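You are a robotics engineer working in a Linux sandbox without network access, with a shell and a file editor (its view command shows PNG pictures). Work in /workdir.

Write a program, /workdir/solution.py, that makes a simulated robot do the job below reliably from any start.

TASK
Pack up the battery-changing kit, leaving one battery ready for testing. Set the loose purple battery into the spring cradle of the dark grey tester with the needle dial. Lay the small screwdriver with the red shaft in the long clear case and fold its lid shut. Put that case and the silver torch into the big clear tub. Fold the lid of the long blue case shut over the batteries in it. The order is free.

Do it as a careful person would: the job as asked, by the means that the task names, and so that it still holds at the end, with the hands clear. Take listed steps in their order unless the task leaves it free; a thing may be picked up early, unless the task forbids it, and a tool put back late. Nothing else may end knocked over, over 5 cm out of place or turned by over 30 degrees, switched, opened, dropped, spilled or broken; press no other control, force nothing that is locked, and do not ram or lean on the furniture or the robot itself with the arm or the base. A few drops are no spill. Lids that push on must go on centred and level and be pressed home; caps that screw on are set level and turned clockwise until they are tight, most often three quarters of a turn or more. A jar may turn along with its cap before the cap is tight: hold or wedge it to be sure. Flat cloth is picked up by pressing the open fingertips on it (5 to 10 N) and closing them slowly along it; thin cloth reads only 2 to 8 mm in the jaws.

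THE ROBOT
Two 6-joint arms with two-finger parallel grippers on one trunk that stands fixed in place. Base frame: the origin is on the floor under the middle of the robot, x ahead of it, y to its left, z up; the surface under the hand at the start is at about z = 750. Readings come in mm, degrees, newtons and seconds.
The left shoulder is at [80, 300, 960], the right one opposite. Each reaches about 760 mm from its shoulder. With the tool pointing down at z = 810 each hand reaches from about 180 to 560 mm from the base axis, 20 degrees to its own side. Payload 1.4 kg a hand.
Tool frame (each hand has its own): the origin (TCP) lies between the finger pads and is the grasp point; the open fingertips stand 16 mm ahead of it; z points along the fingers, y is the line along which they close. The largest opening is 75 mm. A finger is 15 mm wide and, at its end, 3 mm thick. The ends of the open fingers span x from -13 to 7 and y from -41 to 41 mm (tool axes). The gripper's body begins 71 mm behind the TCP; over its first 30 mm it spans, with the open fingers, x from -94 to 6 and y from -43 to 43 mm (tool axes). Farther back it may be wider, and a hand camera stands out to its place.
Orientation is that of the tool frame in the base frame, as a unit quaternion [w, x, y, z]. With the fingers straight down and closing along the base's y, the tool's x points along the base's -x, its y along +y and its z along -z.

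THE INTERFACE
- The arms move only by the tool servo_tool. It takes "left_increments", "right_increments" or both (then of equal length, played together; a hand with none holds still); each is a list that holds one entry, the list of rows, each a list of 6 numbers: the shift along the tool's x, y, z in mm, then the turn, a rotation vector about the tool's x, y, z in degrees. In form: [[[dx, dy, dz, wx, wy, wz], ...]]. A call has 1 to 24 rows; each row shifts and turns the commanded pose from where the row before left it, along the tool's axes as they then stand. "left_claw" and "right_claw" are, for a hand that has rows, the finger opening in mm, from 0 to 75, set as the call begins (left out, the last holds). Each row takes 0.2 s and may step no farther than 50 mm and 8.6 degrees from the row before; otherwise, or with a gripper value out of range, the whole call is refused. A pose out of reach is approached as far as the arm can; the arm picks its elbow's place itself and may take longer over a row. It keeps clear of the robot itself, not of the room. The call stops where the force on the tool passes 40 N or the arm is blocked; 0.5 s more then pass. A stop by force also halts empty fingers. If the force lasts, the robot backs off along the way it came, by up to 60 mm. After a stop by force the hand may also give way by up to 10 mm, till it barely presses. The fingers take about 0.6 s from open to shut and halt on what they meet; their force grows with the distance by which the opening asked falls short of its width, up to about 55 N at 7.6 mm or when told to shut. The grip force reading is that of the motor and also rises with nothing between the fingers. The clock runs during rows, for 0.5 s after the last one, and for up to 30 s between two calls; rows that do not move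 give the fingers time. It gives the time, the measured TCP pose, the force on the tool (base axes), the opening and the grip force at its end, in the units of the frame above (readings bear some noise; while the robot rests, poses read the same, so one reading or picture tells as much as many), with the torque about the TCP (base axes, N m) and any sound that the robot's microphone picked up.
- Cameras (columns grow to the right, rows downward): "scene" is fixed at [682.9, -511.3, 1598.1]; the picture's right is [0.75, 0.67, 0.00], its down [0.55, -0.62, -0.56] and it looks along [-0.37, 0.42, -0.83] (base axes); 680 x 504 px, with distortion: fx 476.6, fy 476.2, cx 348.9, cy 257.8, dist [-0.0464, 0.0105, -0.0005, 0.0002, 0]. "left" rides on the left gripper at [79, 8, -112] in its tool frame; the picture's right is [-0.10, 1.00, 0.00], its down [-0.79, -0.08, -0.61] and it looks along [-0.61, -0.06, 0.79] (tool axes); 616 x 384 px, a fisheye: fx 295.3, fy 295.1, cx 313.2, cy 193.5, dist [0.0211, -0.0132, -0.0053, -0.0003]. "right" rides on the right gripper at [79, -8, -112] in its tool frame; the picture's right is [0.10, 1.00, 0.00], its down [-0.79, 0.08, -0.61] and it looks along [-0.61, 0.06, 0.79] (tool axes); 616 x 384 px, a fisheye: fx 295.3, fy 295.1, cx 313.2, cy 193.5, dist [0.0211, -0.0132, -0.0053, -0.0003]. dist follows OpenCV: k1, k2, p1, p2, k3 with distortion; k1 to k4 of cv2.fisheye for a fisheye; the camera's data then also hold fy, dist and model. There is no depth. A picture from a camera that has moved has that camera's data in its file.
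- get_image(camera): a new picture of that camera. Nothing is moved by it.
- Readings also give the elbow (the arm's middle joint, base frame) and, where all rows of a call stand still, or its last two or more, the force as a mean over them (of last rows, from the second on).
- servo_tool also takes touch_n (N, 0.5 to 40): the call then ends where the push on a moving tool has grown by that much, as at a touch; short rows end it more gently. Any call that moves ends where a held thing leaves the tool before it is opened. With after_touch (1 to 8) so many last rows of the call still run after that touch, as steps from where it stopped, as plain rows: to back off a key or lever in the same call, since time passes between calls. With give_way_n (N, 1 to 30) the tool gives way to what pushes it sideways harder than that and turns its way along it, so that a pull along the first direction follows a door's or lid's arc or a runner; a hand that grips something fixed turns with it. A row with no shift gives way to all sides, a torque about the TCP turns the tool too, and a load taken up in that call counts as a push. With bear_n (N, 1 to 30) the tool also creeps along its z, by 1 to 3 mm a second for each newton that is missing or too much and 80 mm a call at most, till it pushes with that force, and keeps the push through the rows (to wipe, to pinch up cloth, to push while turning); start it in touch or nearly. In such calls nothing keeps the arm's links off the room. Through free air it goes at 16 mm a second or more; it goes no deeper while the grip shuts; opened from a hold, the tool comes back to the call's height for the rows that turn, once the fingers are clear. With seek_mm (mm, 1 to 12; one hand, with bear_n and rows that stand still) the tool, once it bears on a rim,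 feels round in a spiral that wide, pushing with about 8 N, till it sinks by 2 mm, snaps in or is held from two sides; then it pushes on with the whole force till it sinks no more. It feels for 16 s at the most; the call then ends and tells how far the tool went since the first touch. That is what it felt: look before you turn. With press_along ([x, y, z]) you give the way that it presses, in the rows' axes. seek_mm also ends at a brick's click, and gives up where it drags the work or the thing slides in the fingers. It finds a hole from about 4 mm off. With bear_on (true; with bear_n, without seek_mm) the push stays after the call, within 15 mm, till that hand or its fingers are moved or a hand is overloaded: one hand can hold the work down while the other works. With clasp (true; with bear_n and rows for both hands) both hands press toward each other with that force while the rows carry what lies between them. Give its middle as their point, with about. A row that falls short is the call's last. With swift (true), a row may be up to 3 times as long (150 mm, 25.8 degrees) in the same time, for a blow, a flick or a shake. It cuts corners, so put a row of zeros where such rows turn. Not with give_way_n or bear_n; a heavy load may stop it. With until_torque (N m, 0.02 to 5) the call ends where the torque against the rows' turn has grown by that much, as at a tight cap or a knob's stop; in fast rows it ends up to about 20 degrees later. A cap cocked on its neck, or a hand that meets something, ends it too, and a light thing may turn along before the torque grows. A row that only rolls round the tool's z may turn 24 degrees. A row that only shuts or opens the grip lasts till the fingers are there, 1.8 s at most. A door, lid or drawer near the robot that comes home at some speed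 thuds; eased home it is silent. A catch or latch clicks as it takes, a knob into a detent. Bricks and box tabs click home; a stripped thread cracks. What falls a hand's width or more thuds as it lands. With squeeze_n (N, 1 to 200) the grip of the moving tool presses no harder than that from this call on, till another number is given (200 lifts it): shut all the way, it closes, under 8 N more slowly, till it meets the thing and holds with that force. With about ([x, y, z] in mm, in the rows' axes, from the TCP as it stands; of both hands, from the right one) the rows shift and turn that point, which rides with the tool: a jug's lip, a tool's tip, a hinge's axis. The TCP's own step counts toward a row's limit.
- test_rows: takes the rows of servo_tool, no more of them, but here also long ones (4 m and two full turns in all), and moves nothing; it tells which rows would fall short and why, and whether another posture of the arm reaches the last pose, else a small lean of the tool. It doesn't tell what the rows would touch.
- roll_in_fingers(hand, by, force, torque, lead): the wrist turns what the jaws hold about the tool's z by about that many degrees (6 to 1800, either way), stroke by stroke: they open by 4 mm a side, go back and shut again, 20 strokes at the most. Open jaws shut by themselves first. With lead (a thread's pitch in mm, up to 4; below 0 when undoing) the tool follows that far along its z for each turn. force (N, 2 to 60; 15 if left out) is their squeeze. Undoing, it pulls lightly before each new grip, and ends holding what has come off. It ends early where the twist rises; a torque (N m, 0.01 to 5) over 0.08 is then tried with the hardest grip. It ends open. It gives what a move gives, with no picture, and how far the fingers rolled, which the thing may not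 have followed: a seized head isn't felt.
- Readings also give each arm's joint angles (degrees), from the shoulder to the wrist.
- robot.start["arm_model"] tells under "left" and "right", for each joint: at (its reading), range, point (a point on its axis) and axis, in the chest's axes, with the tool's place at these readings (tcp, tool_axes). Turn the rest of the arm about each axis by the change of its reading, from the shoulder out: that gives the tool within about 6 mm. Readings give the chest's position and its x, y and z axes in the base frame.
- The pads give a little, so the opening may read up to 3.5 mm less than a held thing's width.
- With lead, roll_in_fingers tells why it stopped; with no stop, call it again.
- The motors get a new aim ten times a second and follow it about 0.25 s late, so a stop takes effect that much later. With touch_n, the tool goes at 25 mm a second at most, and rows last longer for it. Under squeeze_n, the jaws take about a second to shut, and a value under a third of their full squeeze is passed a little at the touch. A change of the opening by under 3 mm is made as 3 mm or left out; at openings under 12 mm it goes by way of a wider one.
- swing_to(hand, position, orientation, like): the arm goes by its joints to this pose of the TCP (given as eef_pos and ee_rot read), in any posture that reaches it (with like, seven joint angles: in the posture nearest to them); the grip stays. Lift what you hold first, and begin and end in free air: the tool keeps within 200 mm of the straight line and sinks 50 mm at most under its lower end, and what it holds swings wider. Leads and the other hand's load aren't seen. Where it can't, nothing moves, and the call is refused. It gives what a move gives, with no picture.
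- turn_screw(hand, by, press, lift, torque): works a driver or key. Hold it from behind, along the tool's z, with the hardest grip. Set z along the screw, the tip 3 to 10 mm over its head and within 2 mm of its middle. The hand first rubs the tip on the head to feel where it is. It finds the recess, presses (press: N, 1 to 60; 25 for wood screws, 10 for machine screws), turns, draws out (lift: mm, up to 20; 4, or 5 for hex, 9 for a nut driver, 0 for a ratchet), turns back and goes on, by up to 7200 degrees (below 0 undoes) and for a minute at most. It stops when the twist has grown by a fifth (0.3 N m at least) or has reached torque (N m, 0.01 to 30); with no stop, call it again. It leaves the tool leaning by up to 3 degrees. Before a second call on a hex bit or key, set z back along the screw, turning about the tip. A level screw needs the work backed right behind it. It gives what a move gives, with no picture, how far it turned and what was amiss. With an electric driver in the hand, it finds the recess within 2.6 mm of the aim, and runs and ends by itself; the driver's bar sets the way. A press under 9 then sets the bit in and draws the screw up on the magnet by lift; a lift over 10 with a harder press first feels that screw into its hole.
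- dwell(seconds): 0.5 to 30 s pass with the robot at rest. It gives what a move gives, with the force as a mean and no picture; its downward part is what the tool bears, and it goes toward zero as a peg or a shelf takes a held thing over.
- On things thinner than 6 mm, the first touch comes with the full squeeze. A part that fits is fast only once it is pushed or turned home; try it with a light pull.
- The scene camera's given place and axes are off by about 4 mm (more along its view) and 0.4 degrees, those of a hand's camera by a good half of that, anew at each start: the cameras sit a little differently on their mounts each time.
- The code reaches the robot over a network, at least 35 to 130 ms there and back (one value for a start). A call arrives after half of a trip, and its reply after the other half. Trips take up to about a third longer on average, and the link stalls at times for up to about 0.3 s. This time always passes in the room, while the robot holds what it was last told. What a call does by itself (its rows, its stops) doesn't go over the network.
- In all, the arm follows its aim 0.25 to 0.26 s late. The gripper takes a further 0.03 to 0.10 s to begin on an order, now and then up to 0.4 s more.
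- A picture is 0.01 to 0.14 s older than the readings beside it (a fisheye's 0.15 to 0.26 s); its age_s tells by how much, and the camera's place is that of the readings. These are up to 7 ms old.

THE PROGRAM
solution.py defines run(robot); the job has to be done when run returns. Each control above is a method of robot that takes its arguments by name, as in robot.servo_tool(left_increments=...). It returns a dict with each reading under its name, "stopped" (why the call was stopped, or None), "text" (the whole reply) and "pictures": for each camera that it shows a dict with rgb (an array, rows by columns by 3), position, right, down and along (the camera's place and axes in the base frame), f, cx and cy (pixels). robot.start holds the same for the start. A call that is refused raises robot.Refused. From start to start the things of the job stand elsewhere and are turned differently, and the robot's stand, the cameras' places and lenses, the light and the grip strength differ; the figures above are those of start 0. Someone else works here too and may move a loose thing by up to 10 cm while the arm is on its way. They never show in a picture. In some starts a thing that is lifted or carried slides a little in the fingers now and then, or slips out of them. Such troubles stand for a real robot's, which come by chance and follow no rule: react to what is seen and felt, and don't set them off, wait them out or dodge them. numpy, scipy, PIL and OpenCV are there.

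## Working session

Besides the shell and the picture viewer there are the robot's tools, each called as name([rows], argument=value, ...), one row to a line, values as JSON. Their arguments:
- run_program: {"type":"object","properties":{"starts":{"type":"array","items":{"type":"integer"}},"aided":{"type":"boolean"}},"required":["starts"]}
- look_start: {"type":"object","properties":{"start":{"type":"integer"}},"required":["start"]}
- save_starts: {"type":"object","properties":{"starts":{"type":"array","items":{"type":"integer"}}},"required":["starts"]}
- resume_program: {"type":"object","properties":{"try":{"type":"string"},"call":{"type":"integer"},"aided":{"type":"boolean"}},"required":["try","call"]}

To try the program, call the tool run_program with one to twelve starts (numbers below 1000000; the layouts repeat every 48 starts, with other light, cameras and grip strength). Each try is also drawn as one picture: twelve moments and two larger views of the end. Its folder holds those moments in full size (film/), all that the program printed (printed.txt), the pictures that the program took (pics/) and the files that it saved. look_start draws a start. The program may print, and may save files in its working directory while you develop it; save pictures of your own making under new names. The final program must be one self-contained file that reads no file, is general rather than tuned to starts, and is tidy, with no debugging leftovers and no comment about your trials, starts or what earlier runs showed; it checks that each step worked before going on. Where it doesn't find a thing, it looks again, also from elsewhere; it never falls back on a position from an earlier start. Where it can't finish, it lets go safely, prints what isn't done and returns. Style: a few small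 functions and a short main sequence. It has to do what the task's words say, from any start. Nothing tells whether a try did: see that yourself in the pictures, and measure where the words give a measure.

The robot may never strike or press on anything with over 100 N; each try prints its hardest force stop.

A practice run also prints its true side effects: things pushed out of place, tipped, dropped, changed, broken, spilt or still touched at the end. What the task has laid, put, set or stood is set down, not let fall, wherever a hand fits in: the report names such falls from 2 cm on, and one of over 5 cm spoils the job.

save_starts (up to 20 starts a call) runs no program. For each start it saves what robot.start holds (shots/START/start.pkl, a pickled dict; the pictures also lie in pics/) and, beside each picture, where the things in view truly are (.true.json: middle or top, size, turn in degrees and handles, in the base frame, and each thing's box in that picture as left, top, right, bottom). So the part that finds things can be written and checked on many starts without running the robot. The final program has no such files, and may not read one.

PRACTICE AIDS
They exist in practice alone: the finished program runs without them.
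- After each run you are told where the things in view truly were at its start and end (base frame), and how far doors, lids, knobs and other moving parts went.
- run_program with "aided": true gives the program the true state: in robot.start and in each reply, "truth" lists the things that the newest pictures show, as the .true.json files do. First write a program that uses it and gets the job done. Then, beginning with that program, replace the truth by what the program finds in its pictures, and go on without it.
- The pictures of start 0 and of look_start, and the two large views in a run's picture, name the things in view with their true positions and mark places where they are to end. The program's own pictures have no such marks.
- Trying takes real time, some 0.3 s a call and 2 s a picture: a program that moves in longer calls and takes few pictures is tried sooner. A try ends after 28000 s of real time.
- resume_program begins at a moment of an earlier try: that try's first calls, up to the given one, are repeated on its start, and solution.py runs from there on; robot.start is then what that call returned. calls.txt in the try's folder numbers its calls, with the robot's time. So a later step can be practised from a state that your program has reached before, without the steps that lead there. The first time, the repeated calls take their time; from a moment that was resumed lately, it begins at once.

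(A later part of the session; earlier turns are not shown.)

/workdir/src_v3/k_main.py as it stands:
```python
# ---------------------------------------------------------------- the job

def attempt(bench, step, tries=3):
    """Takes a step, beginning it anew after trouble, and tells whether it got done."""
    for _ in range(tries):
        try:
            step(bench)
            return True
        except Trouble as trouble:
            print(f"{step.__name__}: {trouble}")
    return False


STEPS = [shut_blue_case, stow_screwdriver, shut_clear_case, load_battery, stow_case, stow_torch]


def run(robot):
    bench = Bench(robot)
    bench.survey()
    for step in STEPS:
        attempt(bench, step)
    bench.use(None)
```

```bash
cd /workdir && ls && wc -l src/*
```

```text
ba.py
bat.pkl
bl.sh
boxcal.py
build.py
dev.py
e1.py
e2.py
e3.py
e4.py
e5.py
e6.py
ed.py
ex1.py
ex2.py
ex3.py
ex4.py
ex5.py
ex_base.py
fake.py
fit2.py
fitk.py
geo.py
kin.py
lg.sh
mont.py
o1.txt
o2.txt
orth.py
p005_0.pkl
p005_12.pkl
p005_7.pkl
p006.pkl
p1.py
par.sh
pics
reba.py
runs
shapefit.py
shots
solution.py
src
src_v1
src_v2
src_v3
start0
t1.py
t10.py
t11.py
t12.py
t13.py
t14.py
t15.py
t16.py
t17.py
t18.py
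t19.py
t2.py
t20.py
t21.py
t22.py
t3.py
t30.py
t31.py
t32.py
t33.py
t34.py
t35.py
t36.py
t37.py
t38.py
t39.py
t4.py
t40.py
t41.py
t42.py
t43.py
t44.py
t45.py
t46.py
t47.py
t48.py
t5.py
t6.py
t7.py
t8.py
t9.py
tr.py
v
   95 src/a_geometry.py
  106 src/b_chain.py
  226 src/c_views.py
  145 src/d_room.py
   92 src/e_things.py
  129 src/f_finding.py
  156 src/g_arm.py
  156 src/h_bench.py
  188 src/i_carry.py
  229 src/j_steps.py
   37 src/k_main.py
  125 src/z_dev.py
 1684 total
```

```bash
cd /workdir && cat src/g_arm.py src/h_bench.py
```

```text
# ---------------------------------------------------------------- moving an arm

class Arm:
    """Moves one hand to true poses, making up for the friction in its soft joints."""
    FRICTION = np.array([0.36, 0.65, 0.3, 0.22, 0.38, 0.3])     # degrees that a joint trails its aim

    def __init__(self, robot, side):
        self.robot, self.side, self.chain = robot, side, Chain(robot.start, side)
        self.motors, self.adrift = self.chain.home, False
        self.note(robot.start)
        self.aim = self.motors = self.reading
        self.way_out = [shift(40 * Z) @ self.pose]
        self.take(None)

    def take(self, thing, hold=None):
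        self.held, self.hold, self.load = thing, hold, thing.as_load(hold) if thing else np.zeros((0, 4))

    def inward(self, pose):
        """The level direction from a pose to the arm's foot."""
        return unit((self.chain.points[0] - pose[:3, 3]) * [1, 1, 0])

    def note(self, reply):
        w, *xyz = reply[f"{self.side}_ee_rot"]
        pose = frame(Rotation.from_quat([*xyz, w]).as_matrix().T, reply[f"{self.side}_eef_pos"])
        self.read(pose, np.array(reply[f"{self.side}_joint angles"])[self.chain.used])
        self.gap, self.reply = reply[f"{self.side}_finger_gap"], reply

    def read(self, pose, seed):
        """Takes in a reading of the tool's pose; the joints follow their readings only beyond their play."""
        self.reading = self.chain.inverse(pose, seed)[0]
        self.motors = np.clip(self.motors, self.reading - self.chain.PLAY, self.reading + self.chain.PLAY)

    @property
    def links(self):
        return self.motors + self.chain.sag(self.motors)

    @property
    def pose(self):
        return self.chain.true_pose(self.links, self.chain.errors)

    def body(self):
        """The arm, its hand and its load as balls in the base frame."""
        joints = self.chain.forward(self.motors)[1]
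        links = np.linspace(joints[:-1], joints[1:], 10).reshape(-1, 3)
        return np.vstack([balls(links, 55), placed(self.pose, np.vstack([hand_shape(int(self.gap)), self.load]))])

    def rows(self, start, end):
        step = inv(self.chain.forward(start)[0]) @ self.chain.forward(end)[0]
        if norm(step[:3, 3]) < 49 and norm(angles(step)) < 8.5:
            return [np.r_[step[:3, 3], angles(step)].tolist()]
        return self.rows(start, (start + end) / 2) + self.rows((start + end) / 2, end)

    def send(self, aims, claw=None, **options):
        rows = [row for start, end in zip([self.aim, *aims], aims) for row in self.rows(start, end)]
        if claw is not None:
            options[f"{self.side}_claw"] = float(claw)
        for aim in aims:
            self.motors = np.clip(self.motors, aim - self.FRICTION - 0.2, aim + self.FRICTION + 0.2)
        for first in range(0, len(rows), 24):
            self.note(self.robot.servo_tool(**{f"{self.side}_increments": [rows[first:first + 24]]}, **options))
            hitch = self.reply["stopped"] or ("out of reach" in self.reply["text"] and "a pose is out of reach")
            if hitch:
                break
        self.aim, self.adrift = (self.reading, True) if hitch else (aims[-1], self.adrift)
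        self.check_load()
        if hitch:
            raise Trouble(f"the {self.side} arm stopped: {hitch}")

    def check_load(self):
        if self.held and self.gap < self.held.grasp.width / 2:
            thing = self.held
            thing.lay(self.pose @ self.hold, TABLE)
            thing.known = False
            self.take(None)
            raise Trouble(f"the {thing.name} slipped out of the fingers")

    def drive(self, targets, rest=0, **options):
        """Takes the motors through the targets, aiming ahead of them by their friction."""
        lag, aims = np.clip(self.aim - self.motors, -self.FRICTION - 0.6, self.FRICTION + 0.6), []
        for start, end in zip([self.motors, *targets], targets):
            lag = np.clip(lag + 4 * (end - start), np.minimum(lag, -self.FRICTION), np.maximum(lag, self.FRICTION))
            aims.append(end + lag)
        self.send(aims + aims[-1:] * rest, **options)

    def follow(self, poses, **options):
        targets = [self.motors]
        for pose in poses:
            targets.append(self.chain.motors_for(pose, targets[-1])[0])
        self.drive(targets[1:], **options)

    def slide(self, goal, pace=20, **options):
        """Goes straight to a pose; pace is the length of a row."""
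        self.follow(between(self.pose, goal, pace), **options)
        if norm(difference(goal, self.pose)[:3]) > 12:
            raise Trouble(f"something is in the way of the {self.side} hand")

    def settle(self, goal, tolerance=1.5, tries=4):
        """Corrects what is left of the way to a pose, and gives how far off the hand has stayed."""
        for _ in range(tries):
            miss = difference(goal, self.pose)
            if norm(miss[:3]) < tolerance and norm(miss[3:]) < 1.5:
                break
            self.follow([goal])
        return norm(difference(goal, self.pose)[:3])

    def press(self, pose, force):
        """Goes to a pose and bears there with a force; gives how far above the pose the hand has stayed."""
        motors = self.chain.motors_for(pose, self.motors)[0]
        strain = self.chain.strain(motors, force)
        end = motors + strain + np.clip(strain, -self.FRICTION, self.FRICTION)
        self.send([self.aim + share * (end - self.aim) for share in (0.35, 0.7, 1, 1, 1)])
        return self.pose[2, 3] - pose[2, 3]

    def relax(self):
        """Stops pushing on whatever the hand touches."""
        self.send([self.motors] * 2)

    def swing(self, end, **options):
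        """Goes through free air to the motors' angles, lifting the shoulder on the way if the hand would dip."""
        self.withdraw()
        if self.adrift:
            self.anchor()
        shape = np.vstack([hand_shape(75), self.load])

        def path(shares, lift):
            return self.motors + np.outer(shares, end - self.motors) - np.outer(np.sin(np.pi * shares), [0, lift, 0, 0, 0, 0])

        for lift in range(0, 30, 3):
            poses = [self.chain.true_pose(q + self.chain.sag(q), self.chain.errors) for q in path(np.linspace(0, 1, 11), lift)]
            heights = [lowest(pose, shape) for pose in poses]
            if min(heights) > min(FREE_AIR, heights[0], heights[-1]) - 5:
                break
        steps = np.array([difference(*pair) for pair in zip(poses, poses[1:])])
        count = int(10 * max(norm(steps[:, :3], axis=1).max() / 42, norm(steps[:, 3:], axis=1).max() / 8)) + 1
        paces = np.cumsum([0.4] + [1] * count + [0.4])
        self.drive(path(paces / paces[-1], lift), rest=2, **options)
        if abs(end - self.motors).max() > 6:
            raise Trouble(f"the {self.side} arm fell short of a pose")

    def anchor(self):
        """Gives the arm a known aim again, which a stop takes away."""
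        self.aim, self.adrift = self.reading, False
        self.note(self.robot.swing_to(hand=self.side, position=self.reply[f"{self.side}_eef_pos"],
                                      orientation=self.reply[f"{self.side}_ee_rot"],
                                      like=self.reply[f"{self.side}_joint angles"]))

    def withdraw(self, **options):
        """Goes back up to free air the way it came down."""
        if self.way_out:
            stations = [self.pose] + self.way_out
            self.way_out = stations[-1:]
            self.follow([pose for leg, pace in zip(zip(stations, stations[1:]), (12, 25, 25)) for pose in between(*leg, pace)], **options)
            self.way_out = []

    def set_jaws(self, opening, **options):
        self.send([self.aim], claw=opening, **options)
# ---------------------------------------------------------------- the bench: both arms and the things

class Grasp(NamedTuple):
    """How a thing is taken across its length."""
    stations: tuple     # where along it
    height: float       # of the gripped line above its underside
    depth: float        # how far ahead of the TCP that line lies
    width: float
    opening: float      # of the jaws as they come down round it
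    release: float      # of the jaws as they let it go
    rolls: tuple        # how far the hand may lean sideways as it picks
    keep_off: float = 0  # how far the fingers stay from its middle


class Thing:
    """A thing of the job; sure is the agreement from which a sighting of it counts."""

    def __init__(self, name, kind, sure, grasp=None):
        self.name, self.kind, self.sure, self.grasp = name, kind, sure, grasp
        self.pose, self.known, self.contents = None, False, []

    def move_to(self, pose):
        for thing in self.contents:
            thing.move_to(pose @ inv(self.pose) @ thing.pose)
        self.pose = pose

    def lay(self, line, base):
        """Notes that it lies on a floor of the given height, under the line along which it was held."""
        self.move_to(shift([*line[:2, 3], base]) @ turn(heading(line[:3, 0]) * Z))

    def find(self, views, area=None, margin=0.0, freedoms=FLAT):
        """Looks for it within the area, or else round its last place, and tells whether it was seen."""
        base, hints = (TABLE, []) if self.pose is None else (self.pose[2, 3], [self.pose])
        reach = 115 + np.ptp(self.kind.bulk[:, 0]) / 2
        area = area or (self.pose[:2, 3] - reach, self.pose[:2, 3] + reach)
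        sighting = search(self.kind, views, area, base, hints, freedoms)
        if sighting.agreement < self.sure + margin:
            return False
        self.move_to(sighting.pose)
        self.known = True
        return True

    def points(self):
        return apply(self.pose, self.kind.bulk)

    def as_load(self, hold):
        """Its shape in the frame of the tool that holds it."""
        corners = np.vstack([part[0] for part in self.kind.parts])
        return balls(apply(hold @ shift(-self.grasp.height * Z), np.vstack([corners[::3], self.kind.bulk[::13]])))


class Bench:
    LOOKOUTS = np.array([           # joint angles from which either hand overlooks its half of the table
        (8, 5, 105, 84, 90, 0), (48, 22, 84, 80, 80, 25), (25, 36, 64, 72, 100, -15),
        (3, 24, 86, 52, 90, -65), (-20, 16, 94, 78, 84, 5)])
    PARKED = np.array([-68, 21, 90, 68, 90, 0])

    def __init__(self, robot):
        self.robot, self.arms = robot, [Arm(robot, side) for side in ("left", "right")]
        self.screwdriver = Thing("screwdriver", SCREWDRIVER, 0.5, Grasp((-15, -40), 6.5, 11, 13, 28, 23, (0, 10, 20)))
        self.torch = Thing("torch", TORCH, 0.4, Grasp((-20, -45, 5), 17, 3, 30, 46, 38, (0, 12, 24)))
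        self.battery = Thing("battery", BATTERY, 0.58, Grasp((-1,), 7, 12.5, 14, 25, 19, (0, 10, 20, 30)))
        self.clear_case = Thing("clear case", CLEAR_OPEN, 0.5, Grasp((26, -26, 38, -38), 14, 8, 68, 75, 75, (0,), 18))
        self.blue_case = Thing("blue case", BLUE_OPEN, 0.5)
        self.tester = Thing("tester", TESTER, 0.55)
        self.tub = Thing("tub", TUB, 0.45)
        self.things = [value for value in vars(self).values() if isinstance(value, Thing)]
        self.calibration = self.area = self.at_work = None

    def survey(self):
        """Shows the table to both hands' cameras, calibrates the arms on these pictures and finds the things."""
        views = []
        for arm in self.arms[::-1]:
            own = [View(self.robot.start["pictures"][arm.side], arm.chain, arm.links)]
            for lookout in self.LOOKOUTS:
                arm.swing(lookout)
                own.append(self.picture(arm))
            arm.swing(self.PARKED)
            find_fingertips(arm.chain, own)
            views += own
        views.append(self.picture())
        self.calibration = Calibration([arm.chain for arm in self.arms], views)
        self.area = work_area(views)
        for thing in self.things:
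            thing.find(views, self.area)

    def use(self, arm):
        """Gets the other arm out of the way."""
        if self.at_work not in (arm, None):
            self.at_work.swing(self.PARKED)
        self.at_work = arm

    def picture(self, arm=None):
        camera = arm.side if arm else "scene"
        picture = self.robot.get_image(camera=camera)["pictures"][camera]
        if not arm:
            return View(picture)
        arm.read(camera_pose(picture) @ inv(arm.chain.mount), arm.motors)
        return View(picture, arm.chain, arm.links, arm.gap)

    def look(self, arm):
        """A view from a hand's camera, which also serves to keep the calibration up to date."""
        view = self.picture(arm)
        self.calibration.add(view)
        if arm.held:
            view.hide(placed(arm.pose @ arm.hold @ shift(-arm.held.grasp.height * Z), balls(arm.held.kind.bulk, 4)))
        return view

    def overlook(self):
        """A view from the scene camera."""
        view = self.picture()
        view.pose = self.calibration.survey[-1].pose
        for arm in self.arms:
            view.hide(arm.body())
        return view

    def locate(self, *things):
        """Looks again, from more and more places, for those of the things whose place is not known."""
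        for thing in things:
            if not thing.known and not self.seek(thing):
                raise Trouble(f"the {thing.name} is nowhere to be seen")

    def seek(self, thing):
        last_place = np.array([400, 1, TABLE]) if thing.pose is None else thing.pose[:3, 3]
        views = []
        for arm in [arm for arm in self.arms if arm.held] or sorted(self.arms, key=lambda arm: norm(arm.chain.points[0] - last_place)):
            self.use(arm)
            for lookout in sorted(self.LOOKOUTS, key=lambda q: norm(arm.chain.forward(q)[0][:3, 3] - last_place)):
                arm.swing(lookout, claw=None if arm.held else 75)
                views += [self.look(arm)]
                if len(views) > 1 and thing.find(views + [self.overlook()], self.area, margin=0.15):
                    return True
        return thing.find(views + [self.overlook()], self.area)

    def confirm(self, thing, views):
        """Checks that a thing is still about where it was, and gives the small correction of its pose."""
        before = thing.pose
        thing.known = thing.find(views)
        if not thing.known:
            raise Trouble(f"the {thing.name} is not to be seen where it was")
        if norm(thing.points() - apply(before, thing.kind.bulk), axis=1).max() > 15:
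            raise Trouble(f"the {thing.name} has been moved")
        return thing.pose @ inv(before)

    def mind_others(self, views, *own):
        """Makes sure that none of the other things on the table has been moved, maybe into the way."""
        for thing in self.things:
            if thing.known and thing not in own and thing.pose[2, 3] < TABLE + 1:
                before, agreement = thing.pose, fit_outline(thing.kind, thing.pose, views).agreement
                if agreement < thing.sure and thing.find(views, margin=max(0.1, agreement + 0.25 - thing.sure)):
                    if norm(difference(thing.pose, before)[:3]) > 15:
                        raise Trouble(f"the {thing.name} has been moved")
                    thing.move_to(before)

    def room(self, *without):
        return Room([thing.points() for thing in self.things if thing.known and thing not in without])
```

```bash
cd /workdir && cat src/i_carry.py src/k_main.py src/z_dev.py
```

```text
# ---------------------------------------------------------------- planning to pick and place

BUDGET = 45
VIA_TABLE = Route(9)        # stands for laying a thing down somewhere else first


class Plan(NamedTuple):
    """A hold is the pose, in the tool's frame, of the line along which a thing is gripped."""
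    cost: float
    arm: Arm
    hold: np.ndarray
    route: Route


class Detour(NamedTuple):
    cost: float
    plan: Plan
    pose: np.ndarray


class Spots(NamedTuple):
    """Where a thing may be laid: (cost, pose) pairs, the height of the floor there, and the room round it.

    sequel is a pose that the thing is to be brought to from there.
    """
    poses: list
    floor: float
    room: Room
    sequel: np.ndarray = None


def both_ways(values):
    return np.unique([sign * value for value in values for sign in (1, -1)])


def holds(grasp):
    """The ways to hold a thing, as (cost, hold) pairs."""
    for x, flip, pitch in itertools.product(grasp.stations, (0, 180), both_ways((0, 11, 22, 32, 42))):
        hold = shift(grasp.depth * Z) @ inv(shift(x * X) @ turn(pitch * Y) @ turn(flip * Z) @ DOWN)
        covered = apply(inv(hold), [[5, 0, 16], [6, 0, 0], [-5, 0, 16], [-20, 0, 1]])[:, 0]
        if not grasp.keep_off or min(covered * np.sign(x)) > grasp.keep_off:
            yield abs(abs(x) - abs(grasp.stations[0])) / 20 + (pitch / 20) ** 2, hold


def tools_at(thing, poses, hold, rolls):
    """The tool's poses with the held thing at each of the poses and the hand leaning sideways by each roll."""
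    leans = np.array([shift(thing.grasp.height * Z) @ turn(roll * X) @ inv(hold) for roll in rolls])
    return (np.array(poses)[:, None] @ leans).reshape(-1, 4, 4)


def pick_route(arm, thing, pose, hold, room, budget):
    rolls = both_ways(thing.grasp.rolls)
    goals = raised(tools_at(thing, [pose], hold, rolls), hand_shape(thing.grasp.width + 2), pose[2, 3] + 1)
    return best_route(arm.chain, (rolls / 12) ** 2, goals, hand_shape(thing.grasp.opening), room, budget)


def place_route(arm, thing, hold, spots, budget):
    hand, load = hand_shape(thing.grasp.release), thing.as_load(hold)
    rolls = both_ways((0, 10, 19, 27, 35, 43) if any(thing.grasp.rolls) else (0, 10, 19, 27))
    costs, poses = zip(*spots.poses)
    costs = np.add.outer(costs, (rolls / (25 if any(thing.grasp.rolls) else 13)) ** 2).ravel()
    goals = raised(tools_at(thing, poses, hold, rolls), np.vstack([hand, load]), spots.floor)
    if spots.sequel is not None:
        ends = tools_at(thing, [spots.sequel], hold, rolls)
        costs += np.where(arm.chain.may_reach(shift(-8 * arm.inward(ends[0])) @ ends),
                          spots.room.crowding(ends, hand[hand[:, 2] < -5]), np.inf)
    brushing = load + 0.07 * (load.mean(0) - load)
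    return best_route(arm.chain, costs, goals, np.vstack([hand, brushing]), spots.room, budget)


def plan_carry(bench, thing, spots, budget=BUDGET, detour=VIA_TABLE):
    """The best arm, hold and way to pick a thing up so that it can be laid on one of the spots."""
    room = bench.room(thing)

    def rate(option, budget):
        arm, hold = option
        pick = pick_route(arm, thing, thing.pose, hold, room, budget) or detour
        place = pick and place_route(arm, thing, hold, spots, budget - pick.cost)
        return place and Plan(pick.cost + place.cost, arm, hold, pick)

    return cheapest([(cost, (arm, hold)) for arm in bench.arms for cost, hold in holds(thing.grasp)], rate, budget)


def plan_detour(bench, thing, plan):
    """A plan to lay a thing where the plan's arm can take it with the plan's hold, and that spot."""
    room, (edge, _), shape = bench.room(thing), bench.area[0], balls(thing.kind.bulk[::7], 10)
    poses = np.array([flat_pose(*where) for where in lattice(edge + np.arange(60, 400, 40), np.arange(-120, 330, 40), np.arange(0, 360, 20))])
    poses = poses[plan.arm.chain.may_reach(shift(-25 * plan.arm.inward(thing.pose)) @ tools_at(thing, poses, plan.hold, [0]))]
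    costs = room.crowding(poses, shape) + [norm(difference(pose, thing.pose) / [150, 150, 150, 90, 90, 90]) for pose in poses]

    def rate(pose, budget):
        pick = pick_route(plan.arm, thing, pose, plan.hold, room, budget)
        first = pick and plan_carry(bench, thing, Spots([(0, pose)], TABLE, room), budget - pick.cost, None)
        return first and Detour(first.cost + pick.cost, first, pose)

    return cheapest([(costs[i], poses[i]) for i in np.argsort(costs)[:40]], rate, BUDGET)


# ---------------------------------------------------------------- picking and placing

def approach(bench, arm, thing, route, close_look=True, claw=None):
    """Goes down a route till just short of its goal, looking at the thing that it leads to; gives the corrected goal."""
    bench.use(arm)
    arm.swing(arm.chain.motors_for(route.top)[0], claw=None if arm.held else 75)
    views = [bench.look(arm), bench.overlook()]
    bench.mind_others(views, thing, arm.held)
    change = bench.confirm(thing, views if thing is bench.tub else views[:1]) if thing else np.eye(4)
    if claw is not None:
        arm.set_jaws(claw)
    arm.way_out = [route.top]
    arm.slide(change @ route.near, rest=2)
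    if close_look:
        change = bench.confirm(thing, [bench.look(arm), views[0]]) @ change
    arm.way_out = [change @ route.near, route.top]
    arm.settle(change @ route.near, tolerance=2)
    return change @ route.goal


def pick(bench, thing, plan):
    arm, grasp = plan.arm, thing.grasp
    goal = approach(bench, arm, thing, plan.route, claw=grasp.opening)
    arm.slide(goal, pace=8)
    if arm.settle(goal) > 5:
        raise Trouble(f"the jaws do not get round the {thing.name}")
    arm.set_jaws(0, squeeze_n=30)
    if not grasp.width - 5 < arm.gap < grasp.width + 3:
        arm.set_jaws(grasp.opening)
        thing.known = False
        raise Trouble(f"the jaws missed the {thing.name}")
    line = inv(arm.pose) @ thing.pose @ shift(grasp.height * Z)
    along, across = unit(line[:3, 0] * [1, 0, 1]), np.sign(line[1, 1]) * Y
    arm.take(thing, frame([along, across, np.cross(along, across)], line[:3, 3] * [1, 0, 1]))
    arm.way_out = [shift(20 * Z) @ arm.pose] + arm.way_out[1:]
    arm.withdraw()


def let_go(arm, base):
    """Opens the jaws as far as there is room for them, and notes where the thing now lies."""
    thing, line = arm.held, arm.pose @ arm.hold
    arm.take(None)
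    thing.lay(line, base)
    arm.relax()
    arm.set_jaws(thing.grasp.release)
    if arm.gap < thing.grasp.release - 2:
        arm.set_jaws(arm.gap)


def put_down(bench, arm, spots, target=None, close_look=False):
    thing = arm.held
    route = place_route(arm, thing, arm.hold, spots, np.inf)
    if not route:
        raise Trouble(f"there is no way to lay the {thing.name} down as it is held")
    goal = approach(bench, arm, target, route, close_look)
    arm.slide(goal, pace=8)
    arm.settle(goal, tolerance=2, tries=2)
    let_go(arm, spots.floor)
    arm.withdraw(rest=2)
    thing.known = thing.find([bench.look(arm)], margin=-0.15)
    if not thing.known:
        raise Trouble(f"the {thing.name} is not to be seen where it was laid")


def put_back(bench):
    """Lays whatever is in a hand back where it came from."""
    for arm in bench.arms:
        if arm.held:
            thing = arm.held
            put_down(bench, arm, Spots([(0, thing.pose)], thing.pose[2, 3], bench.room(thing)))


def take_up(bench, thing, spots):
    """Gets a thing into a hand that can lay it on one of the spots, and gives that hand's arm."""
    for arm in bench.arms:
        if arm.held is thing and place_route(arm, thing, arm.hold, spots, np.inf):
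            return arm
    put_back(bench)
    bench.locate(thing)
    plan = plan_carry(bench, thing, spots)
    if plan and plan.route.goal is None:
        detour = plan_detour(bench, thing, plan)
        if detour:
            pick(bench, thing, detour.plan)
            put_down(bench, detour.plan.arm, Spots([(0, detour.pose)], TABLE, bench.room(thing)))
        plan = plan_carry(bench, thing, spots, detour=None)
    if not plan:
        raise Trouble(f"neither hand can take the {thing.name} to its place")
    pick(bench, thing, plan)
    return plan.arm
# ---------------------------------------------------------------- the job

JOB = {     # each step with its words and the step that it has to wait for
    shut_blue_case: ("shut the blue case", None),
    stow_screwdriver: ("lay the screwdriver in the clear case", None),
    shut_clear_case: ("shut the clear case", stow_screwdriver),
    load_battery: ("set the battery into the tester", None),
    stow_case: ("put the clear case into the tub", shut_clear_case),
    stow_torch: ("put the torch into the tub", None),
}


def attempt(bench, step, tries=4):
    """Takes a step, beginning it anew after trouble, and tells whether it got done."""
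    for _ in range(tries):
        try:
            bench.locate(bench.tub)
            step(bench)
            return True
        except (Trouble, bench.robot.Refused) as trouble:
            print(f"{step.__name__}: {trouble}")
    return False


def run(robot):
    bench, done = Bench(robot), {None}
    bench.survey()
    for step in 2 * list(JOB):
        if step not in done and JOB[step][1] in done:
            if attempt(bench, step):
                done.add(step)
            else:
                attempt(bench, put_back)
    bench.use(None)
    for step in JOB:
        if step not in done:
            print("Not done:", JOB[step][0])
# ---- dev hooks
import pickle, time, traceback, os
np.set_printoptions(precision=1, suppress=True, linewidth=220)
LOG, SHOTS, CALLS = open("log.txt", "w"), [], [0]
_print = print
def say(*a): _print(*a, file=LOG, flush=True)
def print(*a): _print(*a); say("!!", *a)
def short(p): return "(%.1f %.1f %.1f)" % tuple(p[:3, 3])
class Spy:
    def __init__(s, robot): s.r, s.start, s.Refused, s.truth, s.t = robot, robot.start, robot.Refused, None, 0
    def __getattr__(s, n):
        def f(**k):
            r = getattr(s.r, n)(**k); CALLS[0] += 1; s.truth = r.get("truth", s.truth); s.t = r.get("t", s.t); return r
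        return f
def wrap(owner, name, after):
    d = owner if isinstance(owner, dict) else None
    old = d[name] if d is not None else getattr(owner, name)
    def new(*a, **k):
        t = time.process_time(); r = old(*a, **k); after(r, time.process_time() - t, *a, **k); return r
    new.__name__ = name
    if d is not None: d[name] = new
    else: setattr(owner, name, new)
def watch(truth):
    return ["%s %s" % (t["name"][:9], "%s y%s ft%s" % (t["centre"], t["yaw"], t["foot_top_z"]) if "foot_top_z" in t else t["now"] if "now" in t else "%s y%s" % (t.get("top"), t.get("yaw")))
            for t in truth or [] if t["name"] in DEV.get("watch", [])]
LAST = {}
def changes(truth):
    out = []
    for i, t in enumerate(truth or []):
        if t["name"] == "new battery" or "duster" in t["name"]: continue
        now = (t["now"],) if "now" in t else (*t.get("centre", t.get("top")), t.get("yaw", 0))
        key = t["name"], "now" in t, "centre" in t
        if key == ("clear case", False, False): continue
        if key in LAST and np.abs(np.subtract(now, LAST[key])).max() > (0.25 if "now" in t else 1.1):
            out.append("%s>%s%s" % (t["name"].replace("doubtful ", "").replace("small ", "").replace("clear plastic ", "").replace("clear case", "case").replace(" cradle", "")[:12], ",".join("%g" % a for a in now), "/%g" % np.ptp(t["foot_top_z"]) if "foot_top_z" in t else ""))
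        elif key in LAST: continue
        LAST[key] = now
    return out
TRUE = {"screwdriver": ("small screwdriver", 7), "torch": ("torch", 22), "battery": ("doubtful battery", 7), "clear case": ("clear case", 9.5)}
def in_hand(s, truth):
    if not s.held: return []
    name, z = TRUE[s.held.name]
    t = [t for t in truth or [] if t["name"] == name and "centre" in t]
    if not t: return []
    mine = s.pose @ s.hold @ shift((z - s.held.grasp.height) * Z); t = t[0]
    return ["inhand %s yaw %.0f span %.0f/%.0f" % (apply(inv(mine), t["centre"]), (t["yaw"] - heading(mine[:3, 0]) + 90) % 180 - 90, np.ptp(t["foot_top_z"]), np.ptp(apply(mine, s.held.kind.bulk)[:, 2]))]
_note = Arm.note
def note(s, reply):
    _note(s, reply)
    if hasattr(s, "aim"):
        extra = [l for l in reply["text"].splitlines() if not l.startswith(("left_", "right_", "t:", "chest", "truth")) and l.strip() and "joints allow" not in l]
        extra += changes(reply.get("truth")) + in_hand(s, reply.get("truth"))
        p = s.pose
        say("  #%d t%.1f %s" % (CALLS[0], reply["t"], s.side[0]), short(p), "z", p[:3, 2] * 100, "F", np.array(reply[s.side + "_contact_force"]), "gap", s.gap, reply[s.side + "_gripper_force"], " | ".join(extra)[:300])
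Arm.note = note
wrap(Arm, "press", lambda r, t, s, goal, force: say("   pressed", force, difference(s.pose, goal)))
wrap(Arm, "settle", lambda r, t, s, goal, **k: say("   settled", difference(s.pose, goal), "lag", (s.aim - s.motors).round(2)))
def _shot(v, t, b, arm=None):
    SHOTS.append(dict(view=v, call=CALLS[0], side=arm and arm.side, truth=b.robot.truth, gap=arm and arm.gap, held=arm and arm.held and arm.held.name, hold=arm and arm.hold,
                      things={x.name: x.pose for x in b.things}))
    for old in SHOTS[:-1]: freeze(old, keep=True)
def freeze(d, keep=False):
    v = d.get("view")
    if v is not None:
        d.update(lens=v.lens, pose=v.pose, links=v.links, own=v.own_error, errors=v.chain and v.chain.errors.copy())
        if not keep or v.grain is not None or len(SHOTS) > 12: d.pop("view")
wrap(Bench, "picture", _shot)
wrap(Bench, "overlook", lambda v, t, b: say("   scene %d" % (len(SHOTS) - 1)))
wrap(Bench, "look", lambda v, t, b, arm=None: say("   look %d (#%d) own" % (len(SHOTS) - 1, CALLS[0]), v.own_error.round(2).tolist(), "matches", sum(len(m) for k, m in b.calibration.matches.items() if v in k), "%.1fs" % t, *changes(b.robot.truth)))
wrap(globals(), "search", lambda r, t, kind, views, area, base, hints=(), freedoms=None: say("   search", [n for n, k in globals().items() if k is kind][:1], short(r.pose), "yaw %.1f agree %.2f" % (heading(r.pose[:3, 0]), r.agreement), "moved", difference(r.pose, hints[0])[[0, 1, 5]] if len(hints) else "", "%.1fs" % t))
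def _true_off(b):
    T={t["name"]:t for t in b.robot.truth or []}
    if "doubtful battery" not in T or "tester cradle" not in T: return ""
    c=T["tester cradle"]; t=T["doubtful battery"]
    return "TRUE %s yaw %g span %g" % (apply(inv(flat_pose(*c["top"][:2],c["yaw"])),t["centre"])-[1,0,17], t["yaw"]-c["yaw"], np.ptp(t["foot_top_z"]))
wrap(globals(), "inspect_cradle", lambda r, t, b, plan: say("   OFF", *off_seat(b), _true_off(b)))
wrap(globals(), "meet_plate", lambda r, t, b, *a: say("   PLATE at %.1f" % r, _true_off(b)))
wrap(globals(), "let_go", lambda r, t, arm, base: base > TABLE + 9 and say("   LET GO", _true_off(arm)))
def _route(r): return "NONE" if not r else "cost %.1f" % r.cost + ("" if r.goal is None else " goal " + short(r.goal) + " x %s z %s" % (r.goal[:3, 0] * 100, r.goal[:3, 2] * 100))
_approach = approach
def approach(bench, arm, thing, route, *a, **k):
    say(" approach", arm.side, thing and thing.name, "holding", arm.held and arm.held.name, _route(route)); return _approach(bench, arm, thing, route, *a, **k)
def save_state(bench, name):
    robot = bench.robot; C = bench.calibration
    ix = {v: i for i, v in enumerate(C.views)}
    state = dict(call=CALLS[0], chains=[vars(a.chain) for a in bench.arms],
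                 arms=[dict(aim=a.aim, way_out=a.way_out, held=a.held and a.held.name, hold=a.hold) for a in bench.arms],
                 views=[(v.lens, v.chain and C.chains.index(v.chain), v.links, v.own_error, v.pose, np.packbits(v.clear > 0)) for v in C.views], n=len(C.survey),
                 matches={(ix[a], ix[b]): m for (a, b), m in C.matches.items()}, area=bench.area, at_work=bench.at_work and bench.at_work.side,
                 things={t.name: (t.pose, t.known, [n for n, k in globals().items() if k is t.kind][0]) for t in bench.things})
    pickle.dump(state, open("state_%s.pkl" % name, "wb")); say("== state", name, "at call", CALLS[0])
def load_state(robot, path):
    st = pickle.load(open(path, "rb")); CALLS[0] = st["call"]
    bench = Bench.__new__(Bench); _init = Chain.__init__
    chains = dict(zip(("left", "right"), st["chains"]))
    Chain.__init__ = lambda s, start, side: vars(s).update(chains[side])
    bench.__init__(robot); Chain.__init__ = _init
    bench.things = [t for t in bench.things if t.name in st["things"]]
    for t in bench.things: t.pose, t.known, k = st["things"][t.name]; t.kind = globals()[k]; t.known = bool(t.known)
    for a, d in zip(bench.arms, st["arms"]):
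        a.aim, a.way_out = d["aim"], d["way_out"]; a.take(next((t for t in bench.things if t.name == d["held"]), None), d["hold"])
    C = bench.calibration = Calibration.__new__(Calibration); C.chains = [a.chain for a in bench.arms]; C.views = []
    for lens, c, links, own, pose, clear in st["views"]:
        v = View(lens); v.chain, v.links, v.own_error, v.pose = None if c is None else C.chains[c], links, own, pose
        v.clear = np.uint8(np.unpackbits(clear)[:v.red.size].reshape(v.red.shape)); map_grain(v); C.views.append(v)
    C.survey = C.views[:st["n"]]; C.matches = {(C.views[i], C.views[j]): m for (i, j), m in st["matches"].items()}
    bench.area = st["area"]; bench.at_work = next((a for a in bench.arms if a.side == st["at_work"]), None)
    return bench
_attempt = attempt
def attempt(bench, step, *a, **k):
    if DEV.get("states"): save_state(bench, step.__name__)
    say("==", step.__name__, "t", bench.robot.t, "call", CALLS[0]); return _attempt(bench, step, *a, **k)
_run = run
def run(robot):
    robot = Spy(robot)
    try:
        if DEV.get("steps"):
            if DEV.get("resume"): bench = load_state(robot, DEV["resume"])
            else: bench = Bench(robot); bench.survey()
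            for name in DEV["steps"]: attempt(bench, globals()[name], DEV.get("tries", 2))
        else: _run(robot)
    except Exception: print(traceback.format_exc())
    finally:
        for d in SHOTS: freeze(d)
        pickle.dump((robot.start, SHOTS), open("shots.pkl", "wb")); say("end t", robot.t, "cpu", time.process_time(), "MB", __import__("resource").getrusage(0).ru_maxrss // 1024)
```

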